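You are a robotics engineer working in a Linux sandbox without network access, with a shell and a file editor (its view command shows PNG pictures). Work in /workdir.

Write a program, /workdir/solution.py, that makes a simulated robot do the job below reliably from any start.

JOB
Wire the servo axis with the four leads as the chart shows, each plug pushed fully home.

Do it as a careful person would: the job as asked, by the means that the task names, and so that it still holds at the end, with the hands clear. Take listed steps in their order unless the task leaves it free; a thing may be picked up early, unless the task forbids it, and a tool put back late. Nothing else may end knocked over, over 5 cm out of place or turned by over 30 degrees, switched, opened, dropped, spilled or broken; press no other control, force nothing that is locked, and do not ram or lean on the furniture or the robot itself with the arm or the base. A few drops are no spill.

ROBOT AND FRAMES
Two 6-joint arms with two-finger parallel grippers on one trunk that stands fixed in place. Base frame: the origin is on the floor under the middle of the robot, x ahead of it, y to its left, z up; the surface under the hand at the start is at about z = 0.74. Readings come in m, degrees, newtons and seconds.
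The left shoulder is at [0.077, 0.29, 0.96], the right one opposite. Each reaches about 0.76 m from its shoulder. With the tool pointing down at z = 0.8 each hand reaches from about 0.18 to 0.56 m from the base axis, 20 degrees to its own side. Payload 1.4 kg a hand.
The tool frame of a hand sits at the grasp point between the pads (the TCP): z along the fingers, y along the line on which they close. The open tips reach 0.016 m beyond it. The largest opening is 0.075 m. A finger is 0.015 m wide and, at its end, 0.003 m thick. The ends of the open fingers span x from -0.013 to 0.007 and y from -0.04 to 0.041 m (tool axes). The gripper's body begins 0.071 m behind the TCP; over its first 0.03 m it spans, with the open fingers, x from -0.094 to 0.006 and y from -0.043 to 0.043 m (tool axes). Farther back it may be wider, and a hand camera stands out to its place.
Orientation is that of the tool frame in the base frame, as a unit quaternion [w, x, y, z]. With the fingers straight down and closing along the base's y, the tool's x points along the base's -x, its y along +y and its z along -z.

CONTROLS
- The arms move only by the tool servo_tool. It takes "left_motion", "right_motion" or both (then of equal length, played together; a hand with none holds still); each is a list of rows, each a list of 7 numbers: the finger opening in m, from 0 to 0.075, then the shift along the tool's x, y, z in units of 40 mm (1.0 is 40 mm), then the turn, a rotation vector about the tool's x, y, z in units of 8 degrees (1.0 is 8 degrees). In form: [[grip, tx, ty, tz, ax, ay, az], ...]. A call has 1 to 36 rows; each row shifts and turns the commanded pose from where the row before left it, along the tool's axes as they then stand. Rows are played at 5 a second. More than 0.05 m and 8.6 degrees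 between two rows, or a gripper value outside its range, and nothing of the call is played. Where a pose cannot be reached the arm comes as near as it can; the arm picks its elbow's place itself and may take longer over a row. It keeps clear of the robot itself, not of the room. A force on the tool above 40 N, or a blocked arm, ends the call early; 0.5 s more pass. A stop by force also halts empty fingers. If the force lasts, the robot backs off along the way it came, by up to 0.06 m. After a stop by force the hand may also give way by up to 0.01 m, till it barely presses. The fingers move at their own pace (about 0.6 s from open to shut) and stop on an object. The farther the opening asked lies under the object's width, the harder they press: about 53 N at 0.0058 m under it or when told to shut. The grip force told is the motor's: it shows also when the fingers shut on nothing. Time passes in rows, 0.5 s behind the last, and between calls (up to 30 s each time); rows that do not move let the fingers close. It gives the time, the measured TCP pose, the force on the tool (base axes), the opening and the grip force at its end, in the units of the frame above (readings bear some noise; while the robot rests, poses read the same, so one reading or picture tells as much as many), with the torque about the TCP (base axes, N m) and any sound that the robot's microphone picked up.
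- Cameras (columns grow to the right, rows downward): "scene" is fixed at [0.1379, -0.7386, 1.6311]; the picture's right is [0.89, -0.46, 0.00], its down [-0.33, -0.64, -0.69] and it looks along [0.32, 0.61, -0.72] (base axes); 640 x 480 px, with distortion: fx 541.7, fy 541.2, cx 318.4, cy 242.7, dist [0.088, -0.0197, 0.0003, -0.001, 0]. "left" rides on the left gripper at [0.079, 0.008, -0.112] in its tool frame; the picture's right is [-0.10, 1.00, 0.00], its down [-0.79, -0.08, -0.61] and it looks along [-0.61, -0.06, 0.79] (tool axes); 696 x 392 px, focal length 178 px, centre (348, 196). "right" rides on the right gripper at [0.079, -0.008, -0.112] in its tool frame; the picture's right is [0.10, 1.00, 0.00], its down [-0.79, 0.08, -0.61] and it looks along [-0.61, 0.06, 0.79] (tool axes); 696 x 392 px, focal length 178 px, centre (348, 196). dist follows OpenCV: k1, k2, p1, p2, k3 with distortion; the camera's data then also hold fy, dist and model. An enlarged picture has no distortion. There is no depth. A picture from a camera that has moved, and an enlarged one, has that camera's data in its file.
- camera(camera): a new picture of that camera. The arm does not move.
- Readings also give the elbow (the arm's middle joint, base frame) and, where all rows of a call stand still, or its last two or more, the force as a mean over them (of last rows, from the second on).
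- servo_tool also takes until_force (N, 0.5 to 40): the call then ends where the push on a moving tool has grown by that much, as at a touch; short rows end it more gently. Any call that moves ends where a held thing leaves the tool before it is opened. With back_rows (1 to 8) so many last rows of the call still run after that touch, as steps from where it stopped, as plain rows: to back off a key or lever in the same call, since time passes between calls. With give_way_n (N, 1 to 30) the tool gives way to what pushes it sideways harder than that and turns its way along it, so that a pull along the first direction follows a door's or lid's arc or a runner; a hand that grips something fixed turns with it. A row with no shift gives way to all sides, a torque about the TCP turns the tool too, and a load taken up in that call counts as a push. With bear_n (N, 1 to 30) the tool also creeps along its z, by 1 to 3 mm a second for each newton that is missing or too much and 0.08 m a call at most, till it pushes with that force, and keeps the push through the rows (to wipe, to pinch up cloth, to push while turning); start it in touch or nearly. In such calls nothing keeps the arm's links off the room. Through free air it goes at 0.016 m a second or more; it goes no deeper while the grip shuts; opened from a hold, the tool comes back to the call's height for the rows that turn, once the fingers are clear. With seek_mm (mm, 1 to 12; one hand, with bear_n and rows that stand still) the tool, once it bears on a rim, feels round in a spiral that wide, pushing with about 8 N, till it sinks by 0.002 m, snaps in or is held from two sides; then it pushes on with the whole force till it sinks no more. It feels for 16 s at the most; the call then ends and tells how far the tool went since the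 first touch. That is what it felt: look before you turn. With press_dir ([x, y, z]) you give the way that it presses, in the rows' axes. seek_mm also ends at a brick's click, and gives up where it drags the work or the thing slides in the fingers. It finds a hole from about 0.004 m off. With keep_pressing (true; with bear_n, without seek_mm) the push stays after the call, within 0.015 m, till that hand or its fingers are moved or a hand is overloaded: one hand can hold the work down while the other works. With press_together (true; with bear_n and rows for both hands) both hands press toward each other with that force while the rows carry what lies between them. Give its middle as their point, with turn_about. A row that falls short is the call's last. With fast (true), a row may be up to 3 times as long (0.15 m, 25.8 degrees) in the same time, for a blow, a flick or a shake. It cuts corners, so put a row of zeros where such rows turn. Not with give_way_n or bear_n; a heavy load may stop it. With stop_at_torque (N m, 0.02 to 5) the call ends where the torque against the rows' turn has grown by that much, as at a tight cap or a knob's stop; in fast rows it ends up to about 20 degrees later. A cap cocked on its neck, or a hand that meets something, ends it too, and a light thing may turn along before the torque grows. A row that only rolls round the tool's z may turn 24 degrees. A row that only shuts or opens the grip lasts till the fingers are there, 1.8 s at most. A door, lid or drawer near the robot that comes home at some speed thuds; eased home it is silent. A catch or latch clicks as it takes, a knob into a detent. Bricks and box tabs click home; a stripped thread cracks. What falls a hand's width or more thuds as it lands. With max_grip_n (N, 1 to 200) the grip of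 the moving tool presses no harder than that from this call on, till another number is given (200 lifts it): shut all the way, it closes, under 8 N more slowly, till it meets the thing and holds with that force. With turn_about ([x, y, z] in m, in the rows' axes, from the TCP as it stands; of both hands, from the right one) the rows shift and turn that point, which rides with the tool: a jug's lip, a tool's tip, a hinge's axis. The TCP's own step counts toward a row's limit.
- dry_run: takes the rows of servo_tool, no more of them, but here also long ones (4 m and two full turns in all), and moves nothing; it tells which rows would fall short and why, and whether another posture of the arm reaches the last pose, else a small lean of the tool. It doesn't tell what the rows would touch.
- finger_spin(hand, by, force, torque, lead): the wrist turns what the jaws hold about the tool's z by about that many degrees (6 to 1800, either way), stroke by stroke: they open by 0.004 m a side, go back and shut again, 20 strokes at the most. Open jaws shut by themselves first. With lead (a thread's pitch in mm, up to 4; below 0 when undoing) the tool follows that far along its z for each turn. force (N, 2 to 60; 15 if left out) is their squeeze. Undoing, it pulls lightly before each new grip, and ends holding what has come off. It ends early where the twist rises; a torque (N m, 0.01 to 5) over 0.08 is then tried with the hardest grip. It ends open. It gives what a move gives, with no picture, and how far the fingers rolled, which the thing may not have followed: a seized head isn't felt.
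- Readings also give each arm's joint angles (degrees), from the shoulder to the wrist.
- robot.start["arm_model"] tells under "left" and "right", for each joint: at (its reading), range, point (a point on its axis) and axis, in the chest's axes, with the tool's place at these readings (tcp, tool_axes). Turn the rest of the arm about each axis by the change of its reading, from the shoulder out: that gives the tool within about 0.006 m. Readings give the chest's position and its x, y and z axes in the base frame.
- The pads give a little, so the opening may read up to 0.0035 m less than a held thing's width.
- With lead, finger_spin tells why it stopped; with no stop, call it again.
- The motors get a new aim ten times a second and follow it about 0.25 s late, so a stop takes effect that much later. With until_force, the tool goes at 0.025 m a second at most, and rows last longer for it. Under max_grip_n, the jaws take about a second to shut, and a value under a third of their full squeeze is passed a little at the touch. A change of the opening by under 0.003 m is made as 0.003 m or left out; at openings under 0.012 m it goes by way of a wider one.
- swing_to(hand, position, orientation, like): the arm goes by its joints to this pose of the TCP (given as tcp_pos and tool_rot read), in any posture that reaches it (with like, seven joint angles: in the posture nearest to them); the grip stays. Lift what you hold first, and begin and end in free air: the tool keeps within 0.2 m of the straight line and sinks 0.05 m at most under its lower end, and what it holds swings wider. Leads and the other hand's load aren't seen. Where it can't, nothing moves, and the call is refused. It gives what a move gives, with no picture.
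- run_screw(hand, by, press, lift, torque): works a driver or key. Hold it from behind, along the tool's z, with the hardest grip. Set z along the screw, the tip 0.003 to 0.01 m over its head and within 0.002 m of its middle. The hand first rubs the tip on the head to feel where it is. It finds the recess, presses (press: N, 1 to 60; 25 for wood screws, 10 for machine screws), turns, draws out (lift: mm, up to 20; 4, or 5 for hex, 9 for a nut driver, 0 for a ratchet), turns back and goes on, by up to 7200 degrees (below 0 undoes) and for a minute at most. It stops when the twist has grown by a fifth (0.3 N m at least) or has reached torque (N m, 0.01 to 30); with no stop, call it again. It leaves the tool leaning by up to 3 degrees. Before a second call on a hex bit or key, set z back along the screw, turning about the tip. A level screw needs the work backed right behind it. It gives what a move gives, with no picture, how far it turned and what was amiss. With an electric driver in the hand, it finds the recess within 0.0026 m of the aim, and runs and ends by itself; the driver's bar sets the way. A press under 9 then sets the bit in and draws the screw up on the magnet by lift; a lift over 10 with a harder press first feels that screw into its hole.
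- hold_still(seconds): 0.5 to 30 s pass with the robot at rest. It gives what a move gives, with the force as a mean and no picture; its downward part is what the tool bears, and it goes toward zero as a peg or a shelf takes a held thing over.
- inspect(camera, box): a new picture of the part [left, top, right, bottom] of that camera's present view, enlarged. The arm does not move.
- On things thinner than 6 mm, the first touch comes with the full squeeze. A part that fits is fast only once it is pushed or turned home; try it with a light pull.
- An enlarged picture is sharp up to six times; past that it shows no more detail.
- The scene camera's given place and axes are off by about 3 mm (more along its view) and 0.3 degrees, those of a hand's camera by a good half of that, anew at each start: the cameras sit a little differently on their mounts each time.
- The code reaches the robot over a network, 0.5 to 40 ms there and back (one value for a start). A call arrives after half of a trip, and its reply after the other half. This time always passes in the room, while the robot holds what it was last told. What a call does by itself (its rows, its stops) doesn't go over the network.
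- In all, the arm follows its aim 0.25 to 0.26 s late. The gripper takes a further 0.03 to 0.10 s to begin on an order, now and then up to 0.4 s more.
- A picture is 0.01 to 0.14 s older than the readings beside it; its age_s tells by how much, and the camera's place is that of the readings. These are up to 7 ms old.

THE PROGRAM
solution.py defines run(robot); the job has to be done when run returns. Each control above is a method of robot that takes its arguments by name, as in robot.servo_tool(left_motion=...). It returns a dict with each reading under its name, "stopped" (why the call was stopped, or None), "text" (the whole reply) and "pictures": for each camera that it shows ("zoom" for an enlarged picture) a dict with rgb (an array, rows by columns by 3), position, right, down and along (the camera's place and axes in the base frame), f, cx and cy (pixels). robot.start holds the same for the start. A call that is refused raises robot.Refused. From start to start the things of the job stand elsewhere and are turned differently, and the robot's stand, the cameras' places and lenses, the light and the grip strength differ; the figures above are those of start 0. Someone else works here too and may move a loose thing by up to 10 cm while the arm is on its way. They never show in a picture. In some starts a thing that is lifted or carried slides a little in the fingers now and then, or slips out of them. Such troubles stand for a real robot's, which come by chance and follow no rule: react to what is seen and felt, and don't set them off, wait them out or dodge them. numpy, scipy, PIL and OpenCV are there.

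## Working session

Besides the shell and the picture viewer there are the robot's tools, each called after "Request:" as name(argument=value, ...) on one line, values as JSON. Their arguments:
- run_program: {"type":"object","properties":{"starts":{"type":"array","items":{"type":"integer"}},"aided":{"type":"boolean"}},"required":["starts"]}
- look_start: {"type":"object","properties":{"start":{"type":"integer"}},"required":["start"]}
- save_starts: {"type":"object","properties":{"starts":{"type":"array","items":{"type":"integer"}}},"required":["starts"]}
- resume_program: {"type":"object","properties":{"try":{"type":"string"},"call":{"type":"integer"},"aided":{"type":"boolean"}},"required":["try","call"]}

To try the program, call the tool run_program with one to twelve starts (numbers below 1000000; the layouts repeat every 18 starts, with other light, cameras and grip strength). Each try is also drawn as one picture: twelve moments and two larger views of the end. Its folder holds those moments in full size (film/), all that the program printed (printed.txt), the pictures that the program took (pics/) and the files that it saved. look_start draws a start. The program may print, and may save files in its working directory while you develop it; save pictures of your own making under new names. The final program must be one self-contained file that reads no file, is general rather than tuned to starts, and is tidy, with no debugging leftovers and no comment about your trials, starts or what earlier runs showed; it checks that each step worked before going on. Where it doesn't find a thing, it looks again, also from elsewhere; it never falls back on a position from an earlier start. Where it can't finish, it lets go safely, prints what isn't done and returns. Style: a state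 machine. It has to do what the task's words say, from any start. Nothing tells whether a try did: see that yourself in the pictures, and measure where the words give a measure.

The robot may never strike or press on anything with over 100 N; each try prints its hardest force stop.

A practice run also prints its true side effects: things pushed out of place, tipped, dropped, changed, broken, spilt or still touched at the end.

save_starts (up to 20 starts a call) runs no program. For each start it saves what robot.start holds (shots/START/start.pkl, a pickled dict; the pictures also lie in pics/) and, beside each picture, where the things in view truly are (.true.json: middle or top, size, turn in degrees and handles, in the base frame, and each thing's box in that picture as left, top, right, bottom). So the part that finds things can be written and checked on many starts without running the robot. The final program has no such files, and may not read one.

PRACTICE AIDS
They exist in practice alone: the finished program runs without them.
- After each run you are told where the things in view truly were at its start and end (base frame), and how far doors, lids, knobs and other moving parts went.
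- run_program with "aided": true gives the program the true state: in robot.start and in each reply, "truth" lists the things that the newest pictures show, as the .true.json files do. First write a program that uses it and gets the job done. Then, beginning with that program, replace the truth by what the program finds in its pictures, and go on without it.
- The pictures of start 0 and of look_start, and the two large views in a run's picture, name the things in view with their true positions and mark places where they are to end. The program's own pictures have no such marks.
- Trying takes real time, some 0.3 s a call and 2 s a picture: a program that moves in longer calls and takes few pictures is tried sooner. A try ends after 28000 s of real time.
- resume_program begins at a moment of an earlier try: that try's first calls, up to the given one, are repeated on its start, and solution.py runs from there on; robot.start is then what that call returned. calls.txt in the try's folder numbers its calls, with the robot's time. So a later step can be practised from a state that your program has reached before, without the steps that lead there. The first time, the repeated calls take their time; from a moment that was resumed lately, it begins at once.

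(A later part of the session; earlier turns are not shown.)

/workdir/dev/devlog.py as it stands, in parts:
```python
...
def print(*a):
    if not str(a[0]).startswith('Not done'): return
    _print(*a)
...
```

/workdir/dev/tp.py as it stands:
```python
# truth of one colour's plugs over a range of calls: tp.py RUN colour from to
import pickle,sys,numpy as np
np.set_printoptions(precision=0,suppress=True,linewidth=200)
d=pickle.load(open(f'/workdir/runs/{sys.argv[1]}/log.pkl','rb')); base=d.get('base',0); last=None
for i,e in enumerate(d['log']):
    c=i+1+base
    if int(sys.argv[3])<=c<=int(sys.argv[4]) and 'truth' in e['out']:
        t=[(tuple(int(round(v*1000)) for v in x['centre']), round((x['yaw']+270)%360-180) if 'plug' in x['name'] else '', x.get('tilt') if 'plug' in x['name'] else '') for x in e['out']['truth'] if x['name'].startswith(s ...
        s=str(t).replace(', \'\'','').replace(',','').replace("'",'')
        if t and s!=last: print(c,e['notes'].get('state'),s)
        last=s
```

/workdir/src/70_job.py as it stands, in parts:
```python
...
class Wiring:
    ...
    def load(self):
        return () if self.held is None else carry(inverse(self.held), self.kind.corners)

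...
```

```bash
cd /workdir; cat src/60_plan.py src/50_arm.py src/45_room.py
```

```text
# ---------------------------------------------------------------- planning

TRAVEL_Z = TABLE_Z + 0.1
HOVER = 0.035
CABLE = SimpleNamespace(width=4.5 * MM, height=4.5 * MM, length=0.0)


def freedom(room, arm, target, opening):
    """How much room the arm has at the pose: above 1 is ample, under 0 it cannot be there."""
    clear = room.clearance(target, opening)
    angles = arm.kinematics.posture(target) if clear > 0 else None
    if angles is None:
        return -1.0
    return min(min(clear, room.wrist_clearance(arm.kinematics, angles)) / (8 * MM),
               (arm.kinematics.margin(angles) - 3 * DEG) / (8 * DEG))


def route(room, arm, goal, load, lowest, pace):
    """Poses, one a row, that take the hand clear of everything to the goal; None if there are none."""
    kinematics, start = arm.kinematics, arm.aim
    least = min(8 * MM, *(room.clearance(end, arm.span, load) - 2 * MM for end in (start, goal)))
    margin = min(2 * DEG, kinematics.margin(arm.posture) - 0.5 * DEG)

    def passable(poses):
        angles = arm.posture
        for target in poses:
            angles = kinematics.solve(target, angles)
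            if (angles is None or kinematics.margin(angles) < margin or room.clearance(target, arm.span, load) < least
                    or room.wrist_clearance(kinematics, angles) < min(least, 0)):
                return False
        return True

    def lifts(frame, height):
        """Poses at that height above the frame: straight up, nearer to the shoulder or farther; then less tilted."""
        rise, toward = height - frame[2, 3], (kinematics.points[0] - frame[:3, 3]) * (1, 1, 0)
        if rise <= 0:
            return [frame]
        poses = (pose(frame[:3, 3] + rise * (share * toward / np.linalg.norm(toward) + (0, 0, 1)),
                      turn(righting * np.cross(frame[:3, 2], (0, 0, -1))) @ frame[:3, :3])
                 for righting in (0, 0.4, 1) for share in (0, 0.6, -0.8))
        return (each for each in poses if kinematics.posture(each) is not None)

    def swing(first, second):
        ends = [kinematics.posture(end) for end in (first, second)]
        if ends[0] is None or ends[1] is None:
            return None
        count = 2 + int(np.abs(ends[1] - ends[0]).max() / (3 * DEG))
        return [kinematics.forward(angles)[0] for angles in np.linspace(*ends, count)]

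    for height in max(lowest, min(start[2, 3], goal[2, 3])) + np.array([0, 0.04, 0.08, 0.14]):
        firsts = (first for first in lifts(start, height) if passable(line(start, first, pace=pace)))
        for first, second in product(islice(firsts, 3), islice(lifts(goal, height), 3)):
            poses = line(start, first, first, second, second, goal, pace=pace)
            if passable(poses):
                return poses
            between = swing(first, second)
            if between and passable(poses := line(start, first, *between, second, goal, pace=pace)):
                return poses
    return None


class Grasp:
    """A way to take a plug by its sides. Tilted far enough toward the nose, the hand can plug it in."""

    TILTS = (46, 42, 25, 10, -5, -20)

    def __init__(self, kind, on_side, tilt, lean=0, yaw=0, backward=False, play=18):
        self.kind, self.on_side, self.backward = kind, on_side, backward
        self.manner = tilt, lean, yaw, backward, play
        self.width, height = (kind.height, kind.width) if on_side else (kind.width, kind.height)
        self.direct = tilt > 30 and not (yaw or backward or on_side)
        self.cost = 3 * (not self.direct) + backward + abs(lean) / 10 + abs(yaw) / 12 + (18 - play) / 10
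        self.cost += (46 - tilt) / 15 if self.direct else abs(tilt - 10) / 60
        tilt, lean, yaw = np.radians([tilt, lean, yaw])
        self.opening = round(self.width + (play + 24 * abs(np.sin(yaw)) + 10 * abs(np.sin(lean))) * MM, 3)
        tip = [np.interp(tilt / DEG, (33, 42), (-24, -18.5)) * MM if self.direct else -kind.length / 2, 0,
               (0.8 + 6 * abs(np.sin(tilt))) * MM + self.opening / 2.5 * abs(np.sin(lean)) - height / 2]
        tip[2] = max(tip[2], -3 * MM) if on_side else tip[2]
        self.parting = round(self.width + 9 * MM, 3)
        self.laying = round(self.width + 4 * MM, 3) if on_side else self.opening
        self.tool, self.held = (
            pose(tip, tool_axes(yaw * share + np.pi * backward, tilt, lean * share)) @ pose([0, 0, -0.016])
            for share in (1, 0))

    @classmethod
    def all(cls, kind, on_side):
        manners = product(cls.TILTS, (0, -12, 12), (0, -14, 14, -28, 28), (False, True), (18, 10))
        return [cls(kind, on_side, *manner) for manner in manners]


def squared(held):
    """The tool's pose in a held plug's frame, as the flat pads make it: centred and without yaw or lean."""
    tip, across = carry(held, [0, 0, 0.016]), np.sign(held[1, 1])
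    along = held[:3, 2] * (1, 0, 1) / np.hypot(held[0, 2], held[2, 2])
    return pose(tip * (1, 0, 1), np.c_[np.cross([0, across, 0], along), [0, across, 0], along]) @ pose([0, 0, -0.016])


def well_held(held, tilt=22):
    """Whether a plug that is held like that lies square between the pads, with the fingers tilted at least so far."""
    return held[1, 1] > np.cos(6 * DEG) and np.arctan2(held[0, 2], -held[2, 2]) > tilt * DEG


def best_grasp(room, arm, plug, grasps, least=0.0):
    """The grasp that is cheapest when a lack of room, or of sight, is counted in too."""
    best = (np.inf, None)
    for grasp in sorted(grasps, key=lambda grasp: grasp.cost):
        if grasp.cost >= best[0]:
            break
        tool = plug @ grasp.tool
        free = freedom(room, arm, tool, grasp.opening)
        if free > least:
            free = min(free, freedom(room, arm, raised(tool, HOVER), grasp.opening), 1)
        blind = room.hides((raised(tool, HOVER) @ arm.mount)[:3, 3], carry(plug, [-grasp.kind.length, 0, 0]))
        if free > least and grasp.cost + 2 * (1 - free) + blind < best[0]:
            best = (grasp.cost + 2 * (1 - free) + blind, grasp)
    return best[1]


def vantage(room, arm, point, distance, heading, tilts):
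    """Tool poses, from about that heading, in which the hand's camera sees the point past the fingers."""
    sight = arm.mount @ pose(distance * np.array([0, -np.sin(22 * DEG), np.cos(22 * DEG)]))
    for swing in np.radians([0, -25, 25, -50, 50, -80, 80]):
        for tilt in np.radians(tilts):
            axes = tool_axes(heading + swing, tilt)
            target = pose(point - axes @ sight[:3, 3], axes)
            if freedom(room, arm, target, arm.span) > 0.5 and not room.hides((target @ arm.mount)[:3, 3], point):
                yield target
                break


# ---------------------------------------------------------------- the arms

class Link:
    """The line to the robot; keeps its newest readings and the sounds that it picked up."""

    def __init__(self, robot):
        self.robot, self.readings, self.sounds = robot, robot.start, ""

    def call(self, control, **arguments):
        reply = getattr(self.robot, control)(**arguments)
        if "left_tcp_pos" in reply:
            self.readings = reply
        self.sounds += reply.get("heard") or ""
        return reply

    def heard(self, sound):
        """Whether that sound has come since it was last asked for."""
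        before, self.sounds = self.sounds, self.sounds.replace(sound, "")
        return sound in before


class Arm:
    """One arm with its gripper and camera. Its poses are true ones, as far as it is calibrated."""

    def __init__(self, link, side):
        start = link.robot.start
        self.link, self.side = link, side
        self.sign = 1 if side == "left" else -1
        chest = pose(start["chest position"], np.array(start["chest axes"]).T)
        self.kinematics = Kinematics(start["arm_model"][side], chest)
        self.lens = View(start["pictures"][side])
        self.mount = self.given_mount = inverse(self.read_tool) @ self.lens.camera
        self.balance = np.ones(3)
        self.command, self.posture = self.read_tool, self.angles
        self.opening = self.reading("grip_width")

    def reading(self, name):
        return self.link.readings[f"{self.side}_{name}"]

    @property
    def read_tool(self):
        w, x, y, z = self.reading("tool_rot")
        return pose(self.reading("tcp_pos"), Rotation.from_quat([x, y, z, w]).as_matrix())

    @property
    def angles(self):
        return np.radians(self.reading("joint angles"))[self.kinematics.used]

    @property
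    def tool(self):
        return inverse(self.kinematics.misreading(self.angles)) @ self.read_tool

    @property
    def aim(self):
        return inverse(self.kinematics.misreading(self.posture)) @ self.command

    @property
    def camera(self):
        return self.tool @ self.mount

    @property
    def span(self):
        """How far apart the fingers are or are about to be."""
        return round(max(self.opening, self.reading("grip_width")), 3)

    def look(self, at, zoom):
        """A picture from the hand, enlarged about that point."""
        size = self.lens.size / zoom
        corner = np.clip(self.lens.pixels(inverse(self.camera), at) - size / 2, 0, self.lens.size - size)
        box = [int(round(v)) for v in (*corner, *(corner + size))]
        view = View(self.link.call("inspect", camera=self.side, box=box)["pictures"]["zoom"], self.balance)
        view.camera = self.camera
        return view

    def row(self, target):
        posture = self.kinematics.solve(target, self.posture)
        if posture is not None:
            self.posture = posture
        command = self.kinematics.misreading(self.posture) @ target
        step = inverse(self.command) @ command
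        shift, spin = step[:3, 3] / 0.04, turn_vector(step) / (8 * DEG)
        row = np.round(np.r_[shift, spin] / max(1.0, np.linalg.norm(shift) / 1.2, np.linalg.norm(spin) / 1.05), 3)
        self.command = rigid(self.command @ pose(0.04 * row[:3], turn(8 * DEG * row[3:])))
        return [float(np.clip(self.opening, 0, 0.075)), *row.tolist()]

    def catch_up(self):
        """Rows are relative, so the command kept here drifts from the robot's. Mend that at rest in free air."""
        self.command = blend(self.command, self.read_tool, 0.15)

    def play(self, targets, rest=0, **options):
        """Go through the poses, one a row; False if the robot stopped on the way."""
        targets = list(targets) + list(targets[-1:]) * rest
        for first in range(0, len(targets), 36):
            before = self.command, self.posture
            rows = [self.row(target) for target in targets[first:first + 36]]
            try:
                reply = self.link.call("servo_tool", **{f"{self.side}_motion": rows}, **options)
            except self.link.robot.Refused:
                self.command, self.posture = before
                return False
            if reply["stopped"] or "out of reach" in reply["text"]:
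                self.command, self.posture = self.read_tool, self.angles
                return False
        return True

    def move(self, *waypoints, pace=0.02, rest=1, **options):
        """Go through the poses in straight lines, at most pace metres a row."""
        return self.play(line(self.aim, *waypoints, pace=pace), rest, **options)

    def grip(self, opening, **options):
        self.opening = opening
        self.play([self.aim], rest=2, **options)
        return self.reading("grip_width")

    def settle(self, target, tolerance, tries=4):
        """Bring the soft arm to the pose, by aiming beyond it by what it lacks."""
        for _ in range(tries):
            distance, angle = gap(self.tool, target)
            if distance < tolerance and angle < 0.7 * DEG + 5 * tolerance:
                return True
            aim = blend(self.aim, self.aim @ inverse(self.tool) @ target, 1.0 if distance > 2 * MM else 0.7)
            if gap(aim, target)[0] > 0.015 or not self.move(aim, pace=0.008):
                return False
        return gap(self.tool, target)[0] < 2 * tolerance

    def pressing(self, anchor, forces, at):
        """Poses to aim at in order to stay at the anchor while pressing with these forces at that point."""
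        angles = self.kinematics.solve(anchor, self.angles)
        angles = self.angles if angles is None else angles
        return [self.kinematics.shift(angles, self.kinematics.lead(angles, force, at)) @ anchor for force in forces]


class Calibration:
    """Finds the panel's place, and each arm's joint offsets, camera mount and footing, from sightings."""

    SPREAD = np.r_[np.full(6, 2.5 * DEG), spread_of(1.8, 0.2), spread_of(2.5, 0.7)]

    def __init__(self, arms):
        self.arms, self.sightings, self.unknowns = arms, [], None

    @property
    def panel(self):
        x, y, heading = self.unknowns[:3]
        return pose([x, y, TABLE_Z + SOCKET_HEIGHT], level(heading))

    def add(self, arm, seen, points):
        """Take in the panel's pose in the arm's camera, and the points on it that bore this out."""
        if self.unknowns is None:
            first = arm.camera @ seen
            self.unknowns = np.r_[first[:2, 3], heading_of(first), np.zeros(len(self.SPREAD) * len(self.arms))]
        middle = pose(points.mean(axis=0))
        self.sightings.append((arm, arm.angles, arm.read_tool, middle, seen @ middle))
        fit = least_squares(self.misses, self.unknowns, loss="soft_l1", f_scale=2, x_scale=0.01, max_nfev=12)
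        self.misses(fit.x)

    def misses(self, unknowns):
        self.unknowns = unknowns
        own = unknowns[3:].reshape(len(self.arms), -1)
        for arm, values in zip(self.arms, own):
            arm.kinematics.offsets = values[:6]
            arm.mount = arm.given_mount @ pose(values[6:9], turn(values[9:12]))
            shoulder = pose(arm.kinematics.points[0])
            arm.kinematics.footing = shoulder @ pose(values[12:15], turn(values[15:])) @ inverse(shoulder)
        misses, panel = [(own / self.SPREAD).ravel()], self.panel
        for arm, angles, read, middle, seen in self.sightings:
            error = inverse(arm.kinematics.misreading(angles) @ panel @ middle) @ read @ arm.mount @ seen
            misses.append(np.r_[error[:3, 3], cv2.Rodrigues(error[:3, :3])[0].ravel()] / spread_of(1.0, 0.35))
        return np.concatenate(misses)


# ---------------------------------------------------------------- the room

def hand_balls(opening):
    """The gripper and its camera as balls in the tool frame; the radii allow for the pose's errors."""
    balls = [(x, y, z, 0) for x in np.linspace(-94, 6, 5) for y in (-43, -20, 20, 43) for z in (-62, -101)]
    balls += [(-44, 0, -130, 30), (20, 0, -122, 10), (50, 0, -122, 10), (88, -8, -124, 18), (88, 8, -124, 18)]
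    for z in (16, 8, 0, -10, -20, -33, -47, -60):
        front, thickness = np.interp(z, (-47, 16), (-94, -6)), np.interp(z, (-55, 16), (24, 3))
        balls += [(x, side * (opening / 2 / MM + y), z, 0) for x in np.linspace(front, 6.5, 2 + int(-front // 25))
                  for y in (0, thickness) for side in (-1, 1)]
    balls = np.array(balls) * MM
    return balls[:, :3], balls[:, 3] + 1.5 * MM + 0.04 * np.linalg.norm(balls[:, :3] - [0, 0, 0.016], axis=1)


class Room:
    """The table, and the boxes that the hands keep clear of."""

    def __init__(self):
        self.boxes, self.hands = {}, {}
        self.put("robot's deck", np.eye(4), (-0.3, -0.6, 0.5), (0.15, 0.6, 0.88))
        self.put("robot's trunk", np.eye(4), (-0.3, -0.4, 0.5), (0.12, 0.4, 1.7))

    def put(self, name, frame, low, high):
        self.boxes[name] = inverse(frame), np.add(high, low) / 2, np.subtract(high, low) / 2

    def drop(self, prefix):
        self.boxes = {name: value for name, value in self.boxes.items() if not name.startswith(prefix)}

    def distances(self, points):
        """How far each point is outside the nearest box."""
        frames, middles, halves = (np.array(values) for values in zip(*self.boxes.values()))
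        local = points @ frames[:, :3, :3].transpose(0, 2, 1) + (frames[:, :3, 3] - middles)[:, None]
        beyond = np.abs(local) - halves[:, None]
        return np.min(np.linalg.norm(np.maximum(beyond, 0), axis=2) + np.minimum(beyond.max(axis=2), 0), axis=0)

    def clearance(self, tool, opening, load=()):
        """How far the hand and the points that it carries are from the boxes, and the hand from the table."""
        if opening not in self.hands:
            self.hands[opening] = hand_balls(opening)
        centres, radii = self.hands[opening]
        points = carry(tool, centres)
        above = np.where(centres[:, 2] > -0.025, 1.0, points[:, 2] - TABLE_Z)
        least = np.min(np.minimum(self.distances(points), above) - radii)
        return min(least, self.distances(carry(tool, load)).min() - 3 * MM) if len(load) else least

    def wrist_clearance(self, kinematics, angles):
        joints = kinematics.forward(angles)[1]
        return self.distances(np.r_[joints[3:], [0.7 * joints[3] + 0.3 * joints[2]]]).min() - 0.055

    def hides(self, eye, points):
        """Which of the points the boxes hide from the eye."""
        hidden = np.zeros(np.shape(points)[:-1], bool)
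        for frame, middle, half in self.boxes.values():
            start, rate = carry(frame, eye) - middle, (points - eye) @ frame[:3, :3].T + 1e-12
            near, far = (-start - np.sign(rate) * half) / rate, (-start + np.sign(rate) * half) / rate
            hidden |= np.maximum(near.max(axis=-1), 0) < np.minimum(far.min(axis=-1), 1)
        return hidden
```

```bash
cd /workdir; python3 dev/sm.py 039_start260 2>&1 | cut -c1-400 | head -60; python3 dev/tp.py 039_start260 red 100 175 | head -90
```

```text
039_start260
  drive IN@35: Ft
  drive 24 V@40:rgDl Ft
  drive IN@50: FrgDSg aE2P3 ok c-0.25
  controller NET@86: FrgDSg aE2P4 ok c-0.25
  drive 24 V@123: Frg aE2P3 ok c-0.5
  supply OUT@152: FrgDTIP_OVERl FrgDTIP_OVERl FrgDTIP_OVERl FrgDTIP_OVERl FrgD[plug was laid down again]TIP_OVERl FrgD[plug was laid down again]TIP_OVERl FrgD[plug was laid down again]TIP_OVERl FrgD[plug was laid down again]TIP_OVERl FrgD[plug was laid down again]TIP_OVERl FrgD[plug was laid down again]TIP_OVERl FrgD[plug was laid down again]TIP_OVERl FrgD[plug was laid down again]TIP_OVERl FrgD[p
100 shift_grip [((661 330 749)) ((612 426 748) 53 90) ((663 370 748) 73 90)]
131 grip [((659 330 749)) ((610 427 748) 54 90) ((663 370 748) 72 90)]
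132 grip [((652 328 754)) ((607 426 775) 54 89) ((664 371 748) 64 90)]
134 draw_out [((475 326 763)) ((456 417 804) 27 90) ((547 357 748) 6 90)]
135 carry_over [((439 67 783)) ((481 10 785) 1 90) ((371 83 754) 169 92)]
138 enter [((445 68 784)) ((506 5 794) 0 89) ((372 85 755) 164 94)]
140 enter [((445 68 783)) ((508 7 785) 0 89) ((372 86 754) 170 91)]
142 push [((445 68 783)) ((510 7 785) 1 89) ((372 86 754) 170 91)]
144 push [((445 68 783)) ((512 7 785) 1 89) ((372 86 754) 170 91)]
146 push [((446 68 783)) ((516 7 785) 0 90) ((372 85 754) 169 91)]
148 release [((446 68 783)) ((516 7 785) 0 89) ((372 85 754) 170 91)]
158 reach [((448 71 779)) ((516 7 785) 0 89) ((372 85 754) 170 91)]
159 grip [((447 69 781)) ((516 7 785) 0 89) ((371 86 752) 69 94)]
160 grip [((454 68 796)) ((516 7 785) 0 89) ((367 88 781) 67 95)]
162 put_down [((454 88 793)) ((516 7 785) 0 89) ((428 198 773) -120 90)]
163 put_down [((453 90 786)) ((516 7 785) 0 89) ((431 198 753) -120 91)]
164 tip_over [((459 86 785)) ((516 7 785) 0 89) ((428 197 756) -83 102)]
165 tip_over [((457 89 784)) ((516 7 785) 0 89) ((409 207 766) -61 112)]
166 let_go [((463 70 789)) ((516 7 785) 0 89) ((391 97 752) -109 82)]
173 reach [((465 72 784)) ((516 7 785) 0 89) ((392 97 751) -165 90)]
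174 reach [((465 72 783)) ((516 7 785) 0 89) ((392 97 751) -169 90)]
175 grip [((463 71 786)) ((516 7 785) 0 89) ((391 99 751) -7 90)]
```

```bash
cd /workdir/dev; cat t_wide.py; python3 t_wide.py 3 0.9 039_start260:60:175; cat devlog.py
```

```text
from lib import *
# usage: t_wide.py cols scale run:from:to ...   (wide lookout pictures only)
ims=[]
for a in sys.argv[3:]:
    r,lo,hi=a.split(':'); start,log=loadrun('/workdir/runs/'+r); base=pickle.load(open(f'/workdir/runs/{r}/log.pkl','rb')).get('base',0)
    for i,e in enumerate(log):
        c=i+1+base
        if int(lo)<=c<=int(hi) and 'pic' in e and e['args']['box'][2]-e['args']['box'][0]>500:
            s=float(sys.argv[2]); im=cv2.resize(view_of(e).rgb.clip(0,255).astype(np.uint8),None,fx=s,fy=s,interpolation=cv2.INTER_AREA); cv2.putText(im,r[-2:]+' '+str(c),(4,16),0,.5,(255,0,255),1); ims.append(im)
mont(ims[:12],'/workdir/v/m.png',int(sys.argv[1]))


import pickle, time as _time, traceback
np.set_printoptions(precision=1, suppress=True, linewidth=200)
LOG = []
NOTES = {}
TRACE = open('trace.txt', 'w', buffering=1)
T0 = _time.time()
import builtins
def say(*a): builtins.print(*a, file=TRACE)
def show(T): return f"{T[:3,3]*1000} {np.array([heading_of(T),np.arcsin(np.clip(T[2,0],-1,1)),np.arctan2(T[2,1],T[2,2])])/DEG}"
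def hpr(T): return np.array([heading_of(T),np.arcsin(np.clip(T[2,0],-1,1)),np.arctan2(T[2,1],T[2,2])])/DEG
_call = Link.call
NPIC = [0]
def _logged(self, control, **k):
    o = _call(self, control, **k)
    LOG.append(dict(name=control, args=k, out=o, readings={a: b for a, b in self.readings.items() if a not in ('pictures', 'truth', 'text', 'arm_model')}, notes=dict(NOTES)))
    extra = [l for l in o.get('text', '').split('\n') if l and not l.startswith(('stops so far', 'left_', 'right_', 'chest', 'time', 'right joints', 'left joints'))]
    if control == 'servo_tool' and (extra or o.get('stopped')): say('      !', N(), o.get('stopped'), str(extra)[:260])
    return o
Link.call = _logged
_look = Arm.look
def _looked(self, *a, **k):
    v = _look(self, *a, **k); LOG[-1].update(camera=v.camera, balance=self.balance, side=self.side, tool=self.tool, at=a[0]); return v
Arm.look = _looked
def truth_plugs(colour):
    for e in LOG[::-1]:
        if 'truth' in e['out']: return [(np.array(t['centre']) * 1000, (t['yaw'] + 270) % 360 - 180, t['tilt']) for t in e['out']['truth'] if t['name'] == colour + ' plug']
    return []
import io
SNAPS = {}
BASE = [0]
class _P(pickle.Pickler):
    def persistent_id(self, o):
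        if isinstance(o, Link): return ('link',)
        if isinstance(o, Panel): return ('panel',)
        if isinstance(o, Kind): return ('kind', o.name)
        if isinstance(o, type) and globals().get(o.__name__) is o and o.__module__ == Link.__module__: return ('class', o.__name__)
        if isinstance(o, np.ndarray) and o.size > 100000: return ('none',)
def freeze(w):
    f = io.BytesIO(); _P(f).dump(w.__dict__); return f.getvalue()
def thaw(blob, robot):
    link = Link(robot)
    class U(pickle.Unpickler):
        def persistent_load(self, p):
            return {'link': lambda: link, 'panel': Panel, 'kind': lambda: KINDS[p[1]], 'class': lambda: globals()[p[1]], 'none': lambda: None}[p[0]]()
    w = Wiring.__new__(Wiring); w.__dict__.update(U(io.BytesIO(blob)).load())
    for k, v in globals().get('FRESH', {}).items(): w.__dict__.setdefault(k, v)
    return w
def snap(w, name):
    SNAPS[N()] = (name, freeze(w), {a: b for a, b in w.link.readings.items() if a not in ('pictures', 'truth', 'arm_model')})
    pickle.dump(SNAPS, open('snaps.pkl', 'wb'))
def N(): return BASE[0] + len(LOG)
def _wrap(name, after=None, state=False):
    f = getattr(Wiring, name)
    def g(self, *a, **k):
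        if state:
            if _time.time() - T0 > globals().get('WATCHDOG', 1900): raise RuntimeError('watchdog')
            snap(self, name)
            NOTES.update(state=name, socket=self.socket and self.socket.name, colour=self.socket and self.kind.name)
            say(f"{name.upper()} {self.socket.name if self.socket else ''} call {N()} t={self.link.readings['time']:.0f} real={_time.time()-T0:.0f}")
        r = f(self, *a, **k)
        if after: after(self, r, *a)
        return r
    g.__name__ = name
    setattr(Wiring, name, g)
def _mid(self, F): return F @ pose([(self.kind.nose - self.kind.length) / 2, 0, 0])
def _plug(self, r, *a):
    LOG[-1].update(plug=r, place=a[0], expected=a[1] if len(a) > 1 else None)
    say('   plug', N(), None if r is None else show(_mid(self, r)), 'true', sorted(truth_plugs(self.kind.name), key=lambda t: np.linalg.norm(t[0] / 1000 - a[0]))[:1])
def _held(self, r, *a):
    LOG[-1].update(plug=self.arm.tool @ inverse(self.held)); h = self.held
    say('   held', N(), r, 'tip', carry(h, [0, 0, .016]) * 1000, 'tilt/yaw/lean', np.array([np.arctan2(h[0, 2], -h[2, 2]), np.arcsin(-h[0, 1]), np.arcsin(h[2, 1])]) / DEG, 'w', self.arm.reading('grip_width'), NOTES.get('clarity'))
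def _mouth(self, r, *a):
    if r is not None: LOG[-1].update(plug=self.arm.tool @ inverse(self.held))
    say('   mouth', N(), None if r is None else r * 1000, hpr(inverse(self.mouth) @ self.arm.tool @ inverse(self.held)) if r is not None else '', 'F', np.array(self.arm.reading('wrist_force')), 'true', *[f'{t[0]} {t[1]:.0f} {t[2]}' for t in truth_plugs(self.kind.name) if t[0][2] > 775 and abs(t[0][1] - 1000 * self.arm.tool[1, 3]) < 25])
SETS = []
def _set(self, r, *a): say('   SETBACK', a[1] if len(a) > 1 else ''); SETS.append(f"{self.socket.name}:{NOTES.get('state')}")
for _n in DEV_STATES if 'DEV_STATES' in globals() else 'survey choose reach grip let_go draw_out put_down carry_over align enter push back_off release finish drag check regrip shift_grip tip_over haul'.split():
    if hasattr(Wiring, _n): _wrap(_n, state=True)
_wrap('find', lambda s, r: say('   grasp', s.grasp and s.grasp.manner, s.grasp and s.grasp.on_side, 'tow' if s.towing else '', 'true', truth_plugs(s.kind.name)), True)
_wrap('see_plug', _plug); _wrap('see_held', _held); _wrap('see_mouth', _mouth); _wrap('setback', _set)
_wrap('release', lambda s, r: say('   after', *[f'{t[0]} {t[1]:.0f} {t[2]}' for t in truth_plugs(s.kind.name)]))
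_pb = proud_by
def proud_by(v, k, h):
    r = _pb(v, k, h); LOG[-1].update(plug=v.camera @ h @ pose([-r[0], 0, 0])); say('   proud', N(), round(r[0] * 1000, 2), round(float(r[2]), 2), round(r[1] / DEG)); return r
_hp = held_plug
def held_plug(*a):
    r = _hp(*a); NOTES['clarity'] = round(float(r[1]), 2); return r
_print = print
def print(*a):
    if not str(a[0]).startswith('Not done'): return
    _print(*a)
_wrap('see_chart', lambda s, r: say('   chart', r and (show(r[0]), r[1]['green'])))
_wrap('learn', lambda s, r, c, f: say('   sighting', len(f[1]), show(s.panel), np.abs(c.misses(c.unknowns)[-6:])))
_wrap('go', lambda s, r, *a: r or say('   no go', show(a[0])))
def run(robot):
    global T0; T0 = _time.time()
    if 'RESUMES' in globals() and robot.start['time'] > 5:
        globals()['RESUME'] = min(RESUMES, key=lambda r: abs(pickle.load(open(f'/workdir/runs/{r[0]}/snaps.pkl', 'rb'))[r[1]][2]['time'] - robot.start['time']))
    if 'RESUME' in globals():
        name, blob, readings = pickle.load(open(f'/workdir/runs/{RESUME[0]}/snaps.pkl', 'rb'))[RESUME[1]]
        w = thaw(blob, robot); BASE[0] = RESUME[1]; name = RESUME[2] if len(RESUME) > 2 else name
        if 'left_tcp_pos' not in robot.start: w.link.readings = readings
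        drift = np.abs(np.subtract(readings[w.arm.side + '_tcp_pos'], w.arm.reading('tcp_pos'))).max()
        say('resumed', name, 'drift', drift)
    else:
        w, name = Wiring(robot), 'survey'
    try:
        state = getattr(w, name)
        while state:
            state = state()
    except Exception:
        say(traceback.format_exc()); _print(traceback.format_exc()[-600:])
    finally:
        _print(f"done {sum(s.done for s in w.sockets)} real {_time.time()-T0:.0f}s setbacks {len(SETS)} {' '.join(x.split(':')[1] for x in SETS)[:150]}")
        for e in LOG:
            for p in (e['out'].get('pictures') or {}).values(): p['rgb'] = None
        pickle.dump(dict(start=robot.start, log=LOG, panel=w.panel, base=BASE[0]), open('log.pkl', 'wb'))
```

View /workdir/v/m.png

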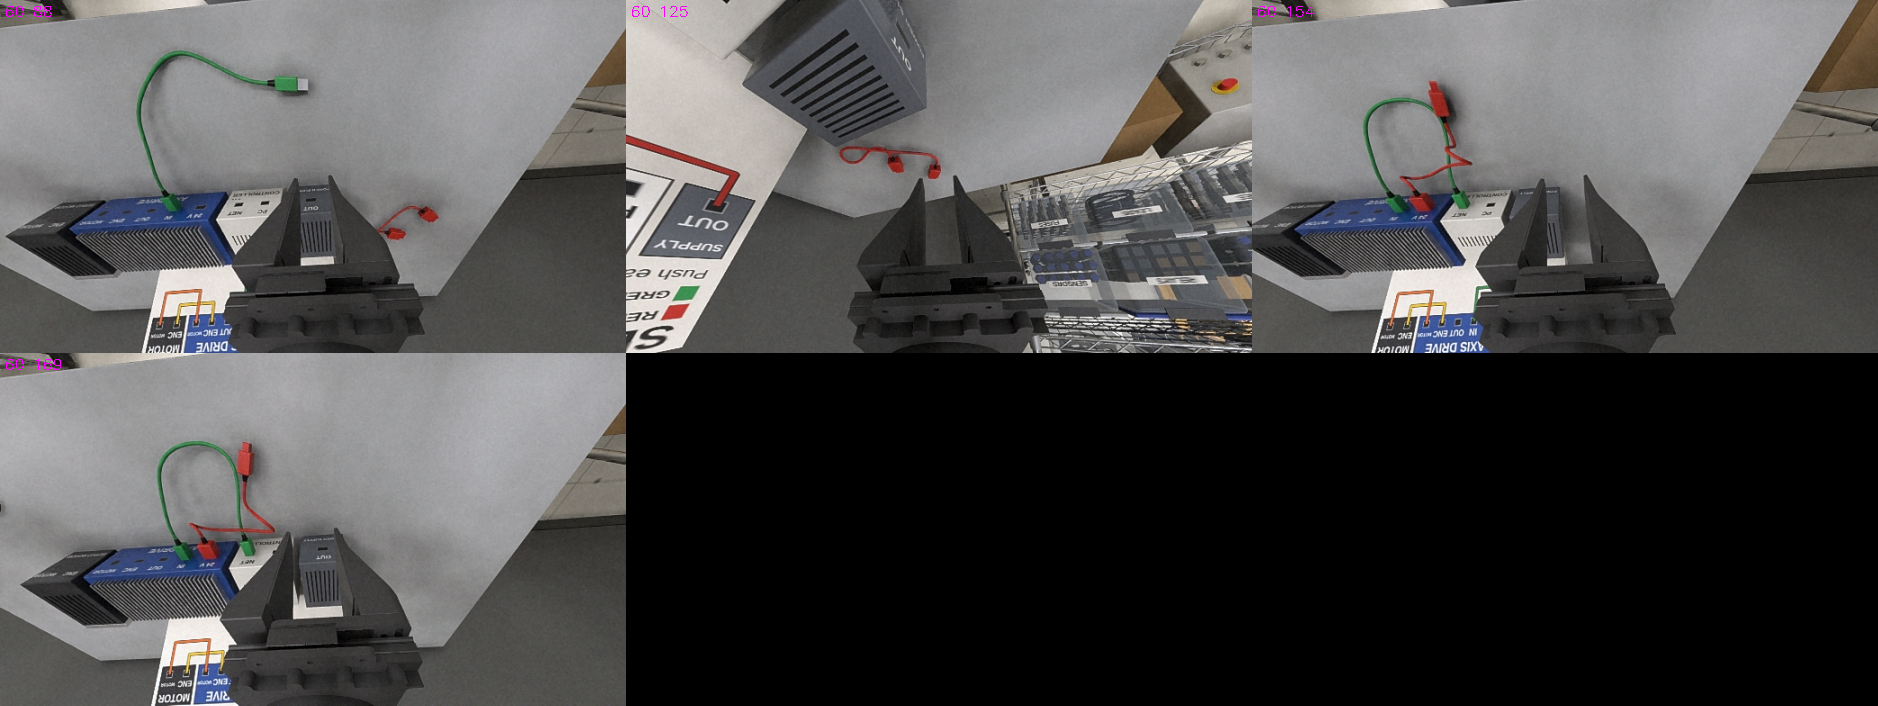

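```bash
cd /workdir/dev; python3 t_wide.py 3 0.9 039_start260:1:60 039_start170:1:60; cd ..; python3 dev/tp.py 039_start260 red 1 60; python3 dev/tp.py 039_start260 green 1 100
```

```text
1 survey [((552 244 746)) ((451 288 748) 93 90) ((541 293 748) 93 90)]
44 grip [((552 244 746)) ((451 288 748) 94 90) ((541 293 748) 93 90)]
45 grip [((548 243 755)) ((449 288 779) 94 90) ((541 293 748) 91 90)]
47 put_down [((667 333 762)) ((632 444 796) 59 93) ((663 370 748) 74 90)]
48 put_down [((663 332 752)) ((617 439 762) 60 90) ((663 370 748) 74 90)]
49 let_go [((661 330 749)) ((612 426 748) 53 90) ((663 370 748) 73 90)]
1 survey [((476 289 743)) ((439 390 747) 91 90) ((529 392 747) 91 90)]
59 grip [((475 288 752)) ((439 390 747) 91 90) ((525 390 775) 91 90)]
61 draw_out [((362 332 764)) ((433 391 747) 24 90) ((458 381 804) 46 89)]
62 put_down [((305 130 751)) ((370 252 747) 49 90) ((417 83 776) 15 89)]
63 put_down [((304 131 743)) ((370 252 747) 50 90) ((417 83 750) 15 89)]
64 shift_grip [((304 133 743)) ((370 252 747) 50 90) ((418 82 747) 10 90)]
66 grip [((304 132 743)) ((370 252 747) 50 90) ((418 83 748) 15 92)]
67 grip [((304 132 751)) ((370 252 747) 50 90) ((416 85 780) 15 92)]
69 carry_over [((353 34 755)) ((364 187 747) 78 90) ((482 -35 786) -1 91)]
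72 enter [((370 29 759)) ((365 184 747) 82 90) ((504 -38 794) -1 90)]
74 enter [((371 30 755)) ((366 183 747) 81 90) ((507 -36 785) -1 91)]
76 push [((373 29 755)) ((366 182 747) 82 90) ((511 -36 785) -1 91)]
78 push [((375 29 756)) ((366 182 747) 82 90) ((513 -36 785) -1 90)]
80 push [((379 28 755)) ((367 182 747) 84 90) ((517 -36 785) -1 91)]
82 release [((379 28 756)) ((367 182 747) 84 90) ((517 -36 785) -1 90)]
83 release [((379 28 756)) ((367 182 747) 84 90) ((517 -36 785) 0 90)]
93 grip [((378 27 756)) ((364 182 748) 83 90) ((517 -36 785) 0 90)]
94 grip [((377 28 768)) ((364 182 778) 83 90) ((517 -36 785) 0 90)]
95 grip [((377 28 767)) ((364 182 778) 83 90) ((517 -36 785) 0 90)]
96 put_down [((381 9 765)) ((428 112 776) 31 89) ((517 -36 785) 0 90)]
97 put_down [((381 8 757)) ((429 112 750) 31 89) ((517 -36 785) 0 90)]
98 shift_grip [((383 5 756)) ((429 113 748) 39 90) ((517 -36 785) 0 90)]
99 shift_grip [((382 3 756)) ((427 110 748) 41 90) ((517 -36 785) 0 90)]
100 shift_grip [((382 3 756)) ((426 112 748) 41 90) ((517 -36 785) 0 90)]
```

View /workdir/v/m.png

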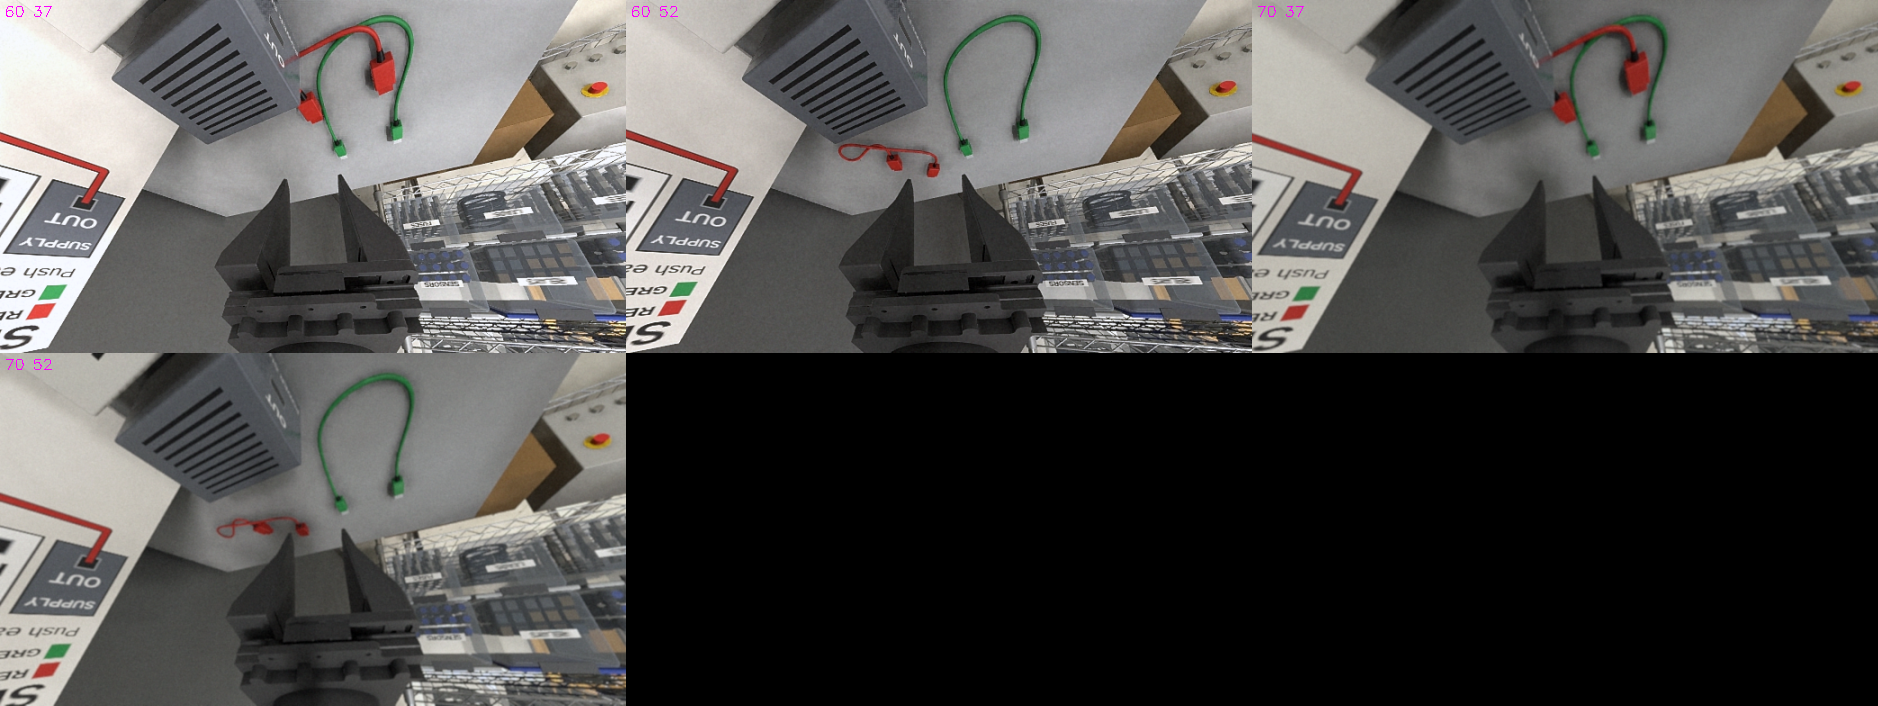

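```bash
cd /workdir; ls runs/039_start260 | head; ls runs/039_start260/film | head -20; ls shots | head -30; python3 - <<'E'
import cv2,glob,numpy as np
fs=sorted(glob.glob('/workdir/shots/8/*/*.png')+glob.glob('/workdir/shots/8/*.png'));print(fs)
E
ls pics | head
```

```text
calls.txt
film
film.png
log.pkl
pics
printed.txt
snaps.pkl
solution.py
trace.txt
00_0s.png
01_26s.png
02_63s.png
03_91s.png
04_121s.png
05_164s.png
06_228s.png
07_284s.png
08_354s.png
09_442s.png
10_588s.png
11_724s.png
0
1
10
11
12
13
14
15
16
17
2
3
4
5
6
7
8
9
['/workdir/shots/8/pics/000_left.png', '/workdir/shots/8/pics/000_right.png', '/workdir/shots/8/pics/000_scene.png']
```

```bash
cd /workdir; python3 - <<'E'
import cv2,glob,numpy as np,json
a=cv2.imread('shots/8/pics/000_scene.png'); b=cv2.imread('shots/8/pics/000_left.png')
j=json.load(open('shots/8/pics/000_scene.true.json'))
for t in (j if isinstance(j,list) else j.get('things',j)): print(t)
f=cv2.imread('runs/039_start260/film/01_26s.png'); print(f.shape,a.shape,b.shape)
g=cv2.imread('runs/039_start260/film/02_63s.png')
h=cv2.imread('runs/039_start260/film/03_91s.png')
cv2.imwrite('v/m.png',np.vstack([np.hstack([cv2.resize(x,(800,600)) for x in (a,f)]),np.hstack([cv2.resize(x,(800,600)) for x in (g,h)])]))
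E
```

```text
{'name': 'red power lead', 'centre': [0.552, 0.244, 0.746], 'corners': [[0.62, 0.266, 0.751], [0.453, 0.261, 0.748], [0.458, 0.241, 0.747], [0.621, 0.244, 0.744]], 'top_z': 0.752}
{'name': 'red plug', 'centre': [0.451, 0.288, 0.748], 'size': [0.022, 0.016, 0.038], 'yaw': 3.0, 'tilt': 90, 'foot_top_z': [0.74, 0.756]}
{'name': 'red plug', 'centre': [0.541, 0.293, 0.748], 'size': [0.022, 0.016, 0.038], 'yaw': 3.0, 'tilt': 90, 'foot_top_z': [0.74, 0.756]}
{'name': 'green network lead', 'centre': [0.476, 0.289, 0.743], 'corners': [[0.44, 0.361, 0.747], [0.43, 0.25, 0.742], [0.507, 0.248, 0.742], [0.53, 0.363, 0.747]], 'top_z': 0.747}
{'name': 'green plug', 'centre': [0.439, 0.39, 0.747], 'size': [0.015, 0.015, 0.041], 'yaw': 1.0, 'tilt': 90, 'foot_top_z': [0.74, 0.755], 'box': [182, 156, 193, 168]}
{'name': 'green plug', 'centre': [0.529, 0.392, 0.747], 'size': [0.015, 0.015, 0.041], 'yaw': 1.0, 'tilt': 90, 'foot_top_z': [0.74, 0.755]}
{'name': 'yellow encoder lead', 'centre': [0.394, -0.368, 0.743], 'corners': [[0.367, -0.322, 0.742], [0.342, -0.437, 0.747], [0.432, -0.446, 0.747], [0.429, -0.328, 0.742]], 'top_z': 0.747, 'box': [276, 341, 343, 401]}
{'name': 'yellow plug', 'centre': [0.34, -0.466, 0.747], 'size': [0.026, 0.015, 0.041], 'yaw': 175.0, 'tilt': 90, 'foot_top_z': [0.74, 0.755], 'box': [291, 400, 311, 427]}
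{'name': 'yellow plug', 'centre': [0.429, -0.474, 0.747], 'size': [0.026, 0.015, 0.041], 'yaw': 175.0, 'tilt': 90, 'foot_top_z': [0.74, 0.755], 'box': [338, 383, 358, 409]}
{'name': 'orange motor lead', 'centre': [0.634, -0.313, 0.745], 'corners': [[0.714, -0.301, 0.747], [0.568, -0.303, 0.743], [0.567, -0.331, 0.743], [0.73, -0.327, 0.75]], 'top_z': 0.75, 'box': [362, 282, 434, 321]}
{'name': 'orange plug', 'centre': [0.658, -0.39, 0.75], 'size': [0.02, 0.02, 0.046], 'yaw': -158.0, 'tilt': 90, 'foot_top_z': [0.74, 0.76], 'box': [410, 310, 437, 327]}
{'name': 'orange plug', 'centre': [0.742, -0.356, 0.75], 'size': [0.02, 0.02, 0.046], 'yaw': -158.0, 'tilt': 90, 'foot_top_z': [0.74, 0.76], 'box': [433, 286, 459, 301]}
(400, 640, 3) (480, 640, 3) (392, 696, 3)
```

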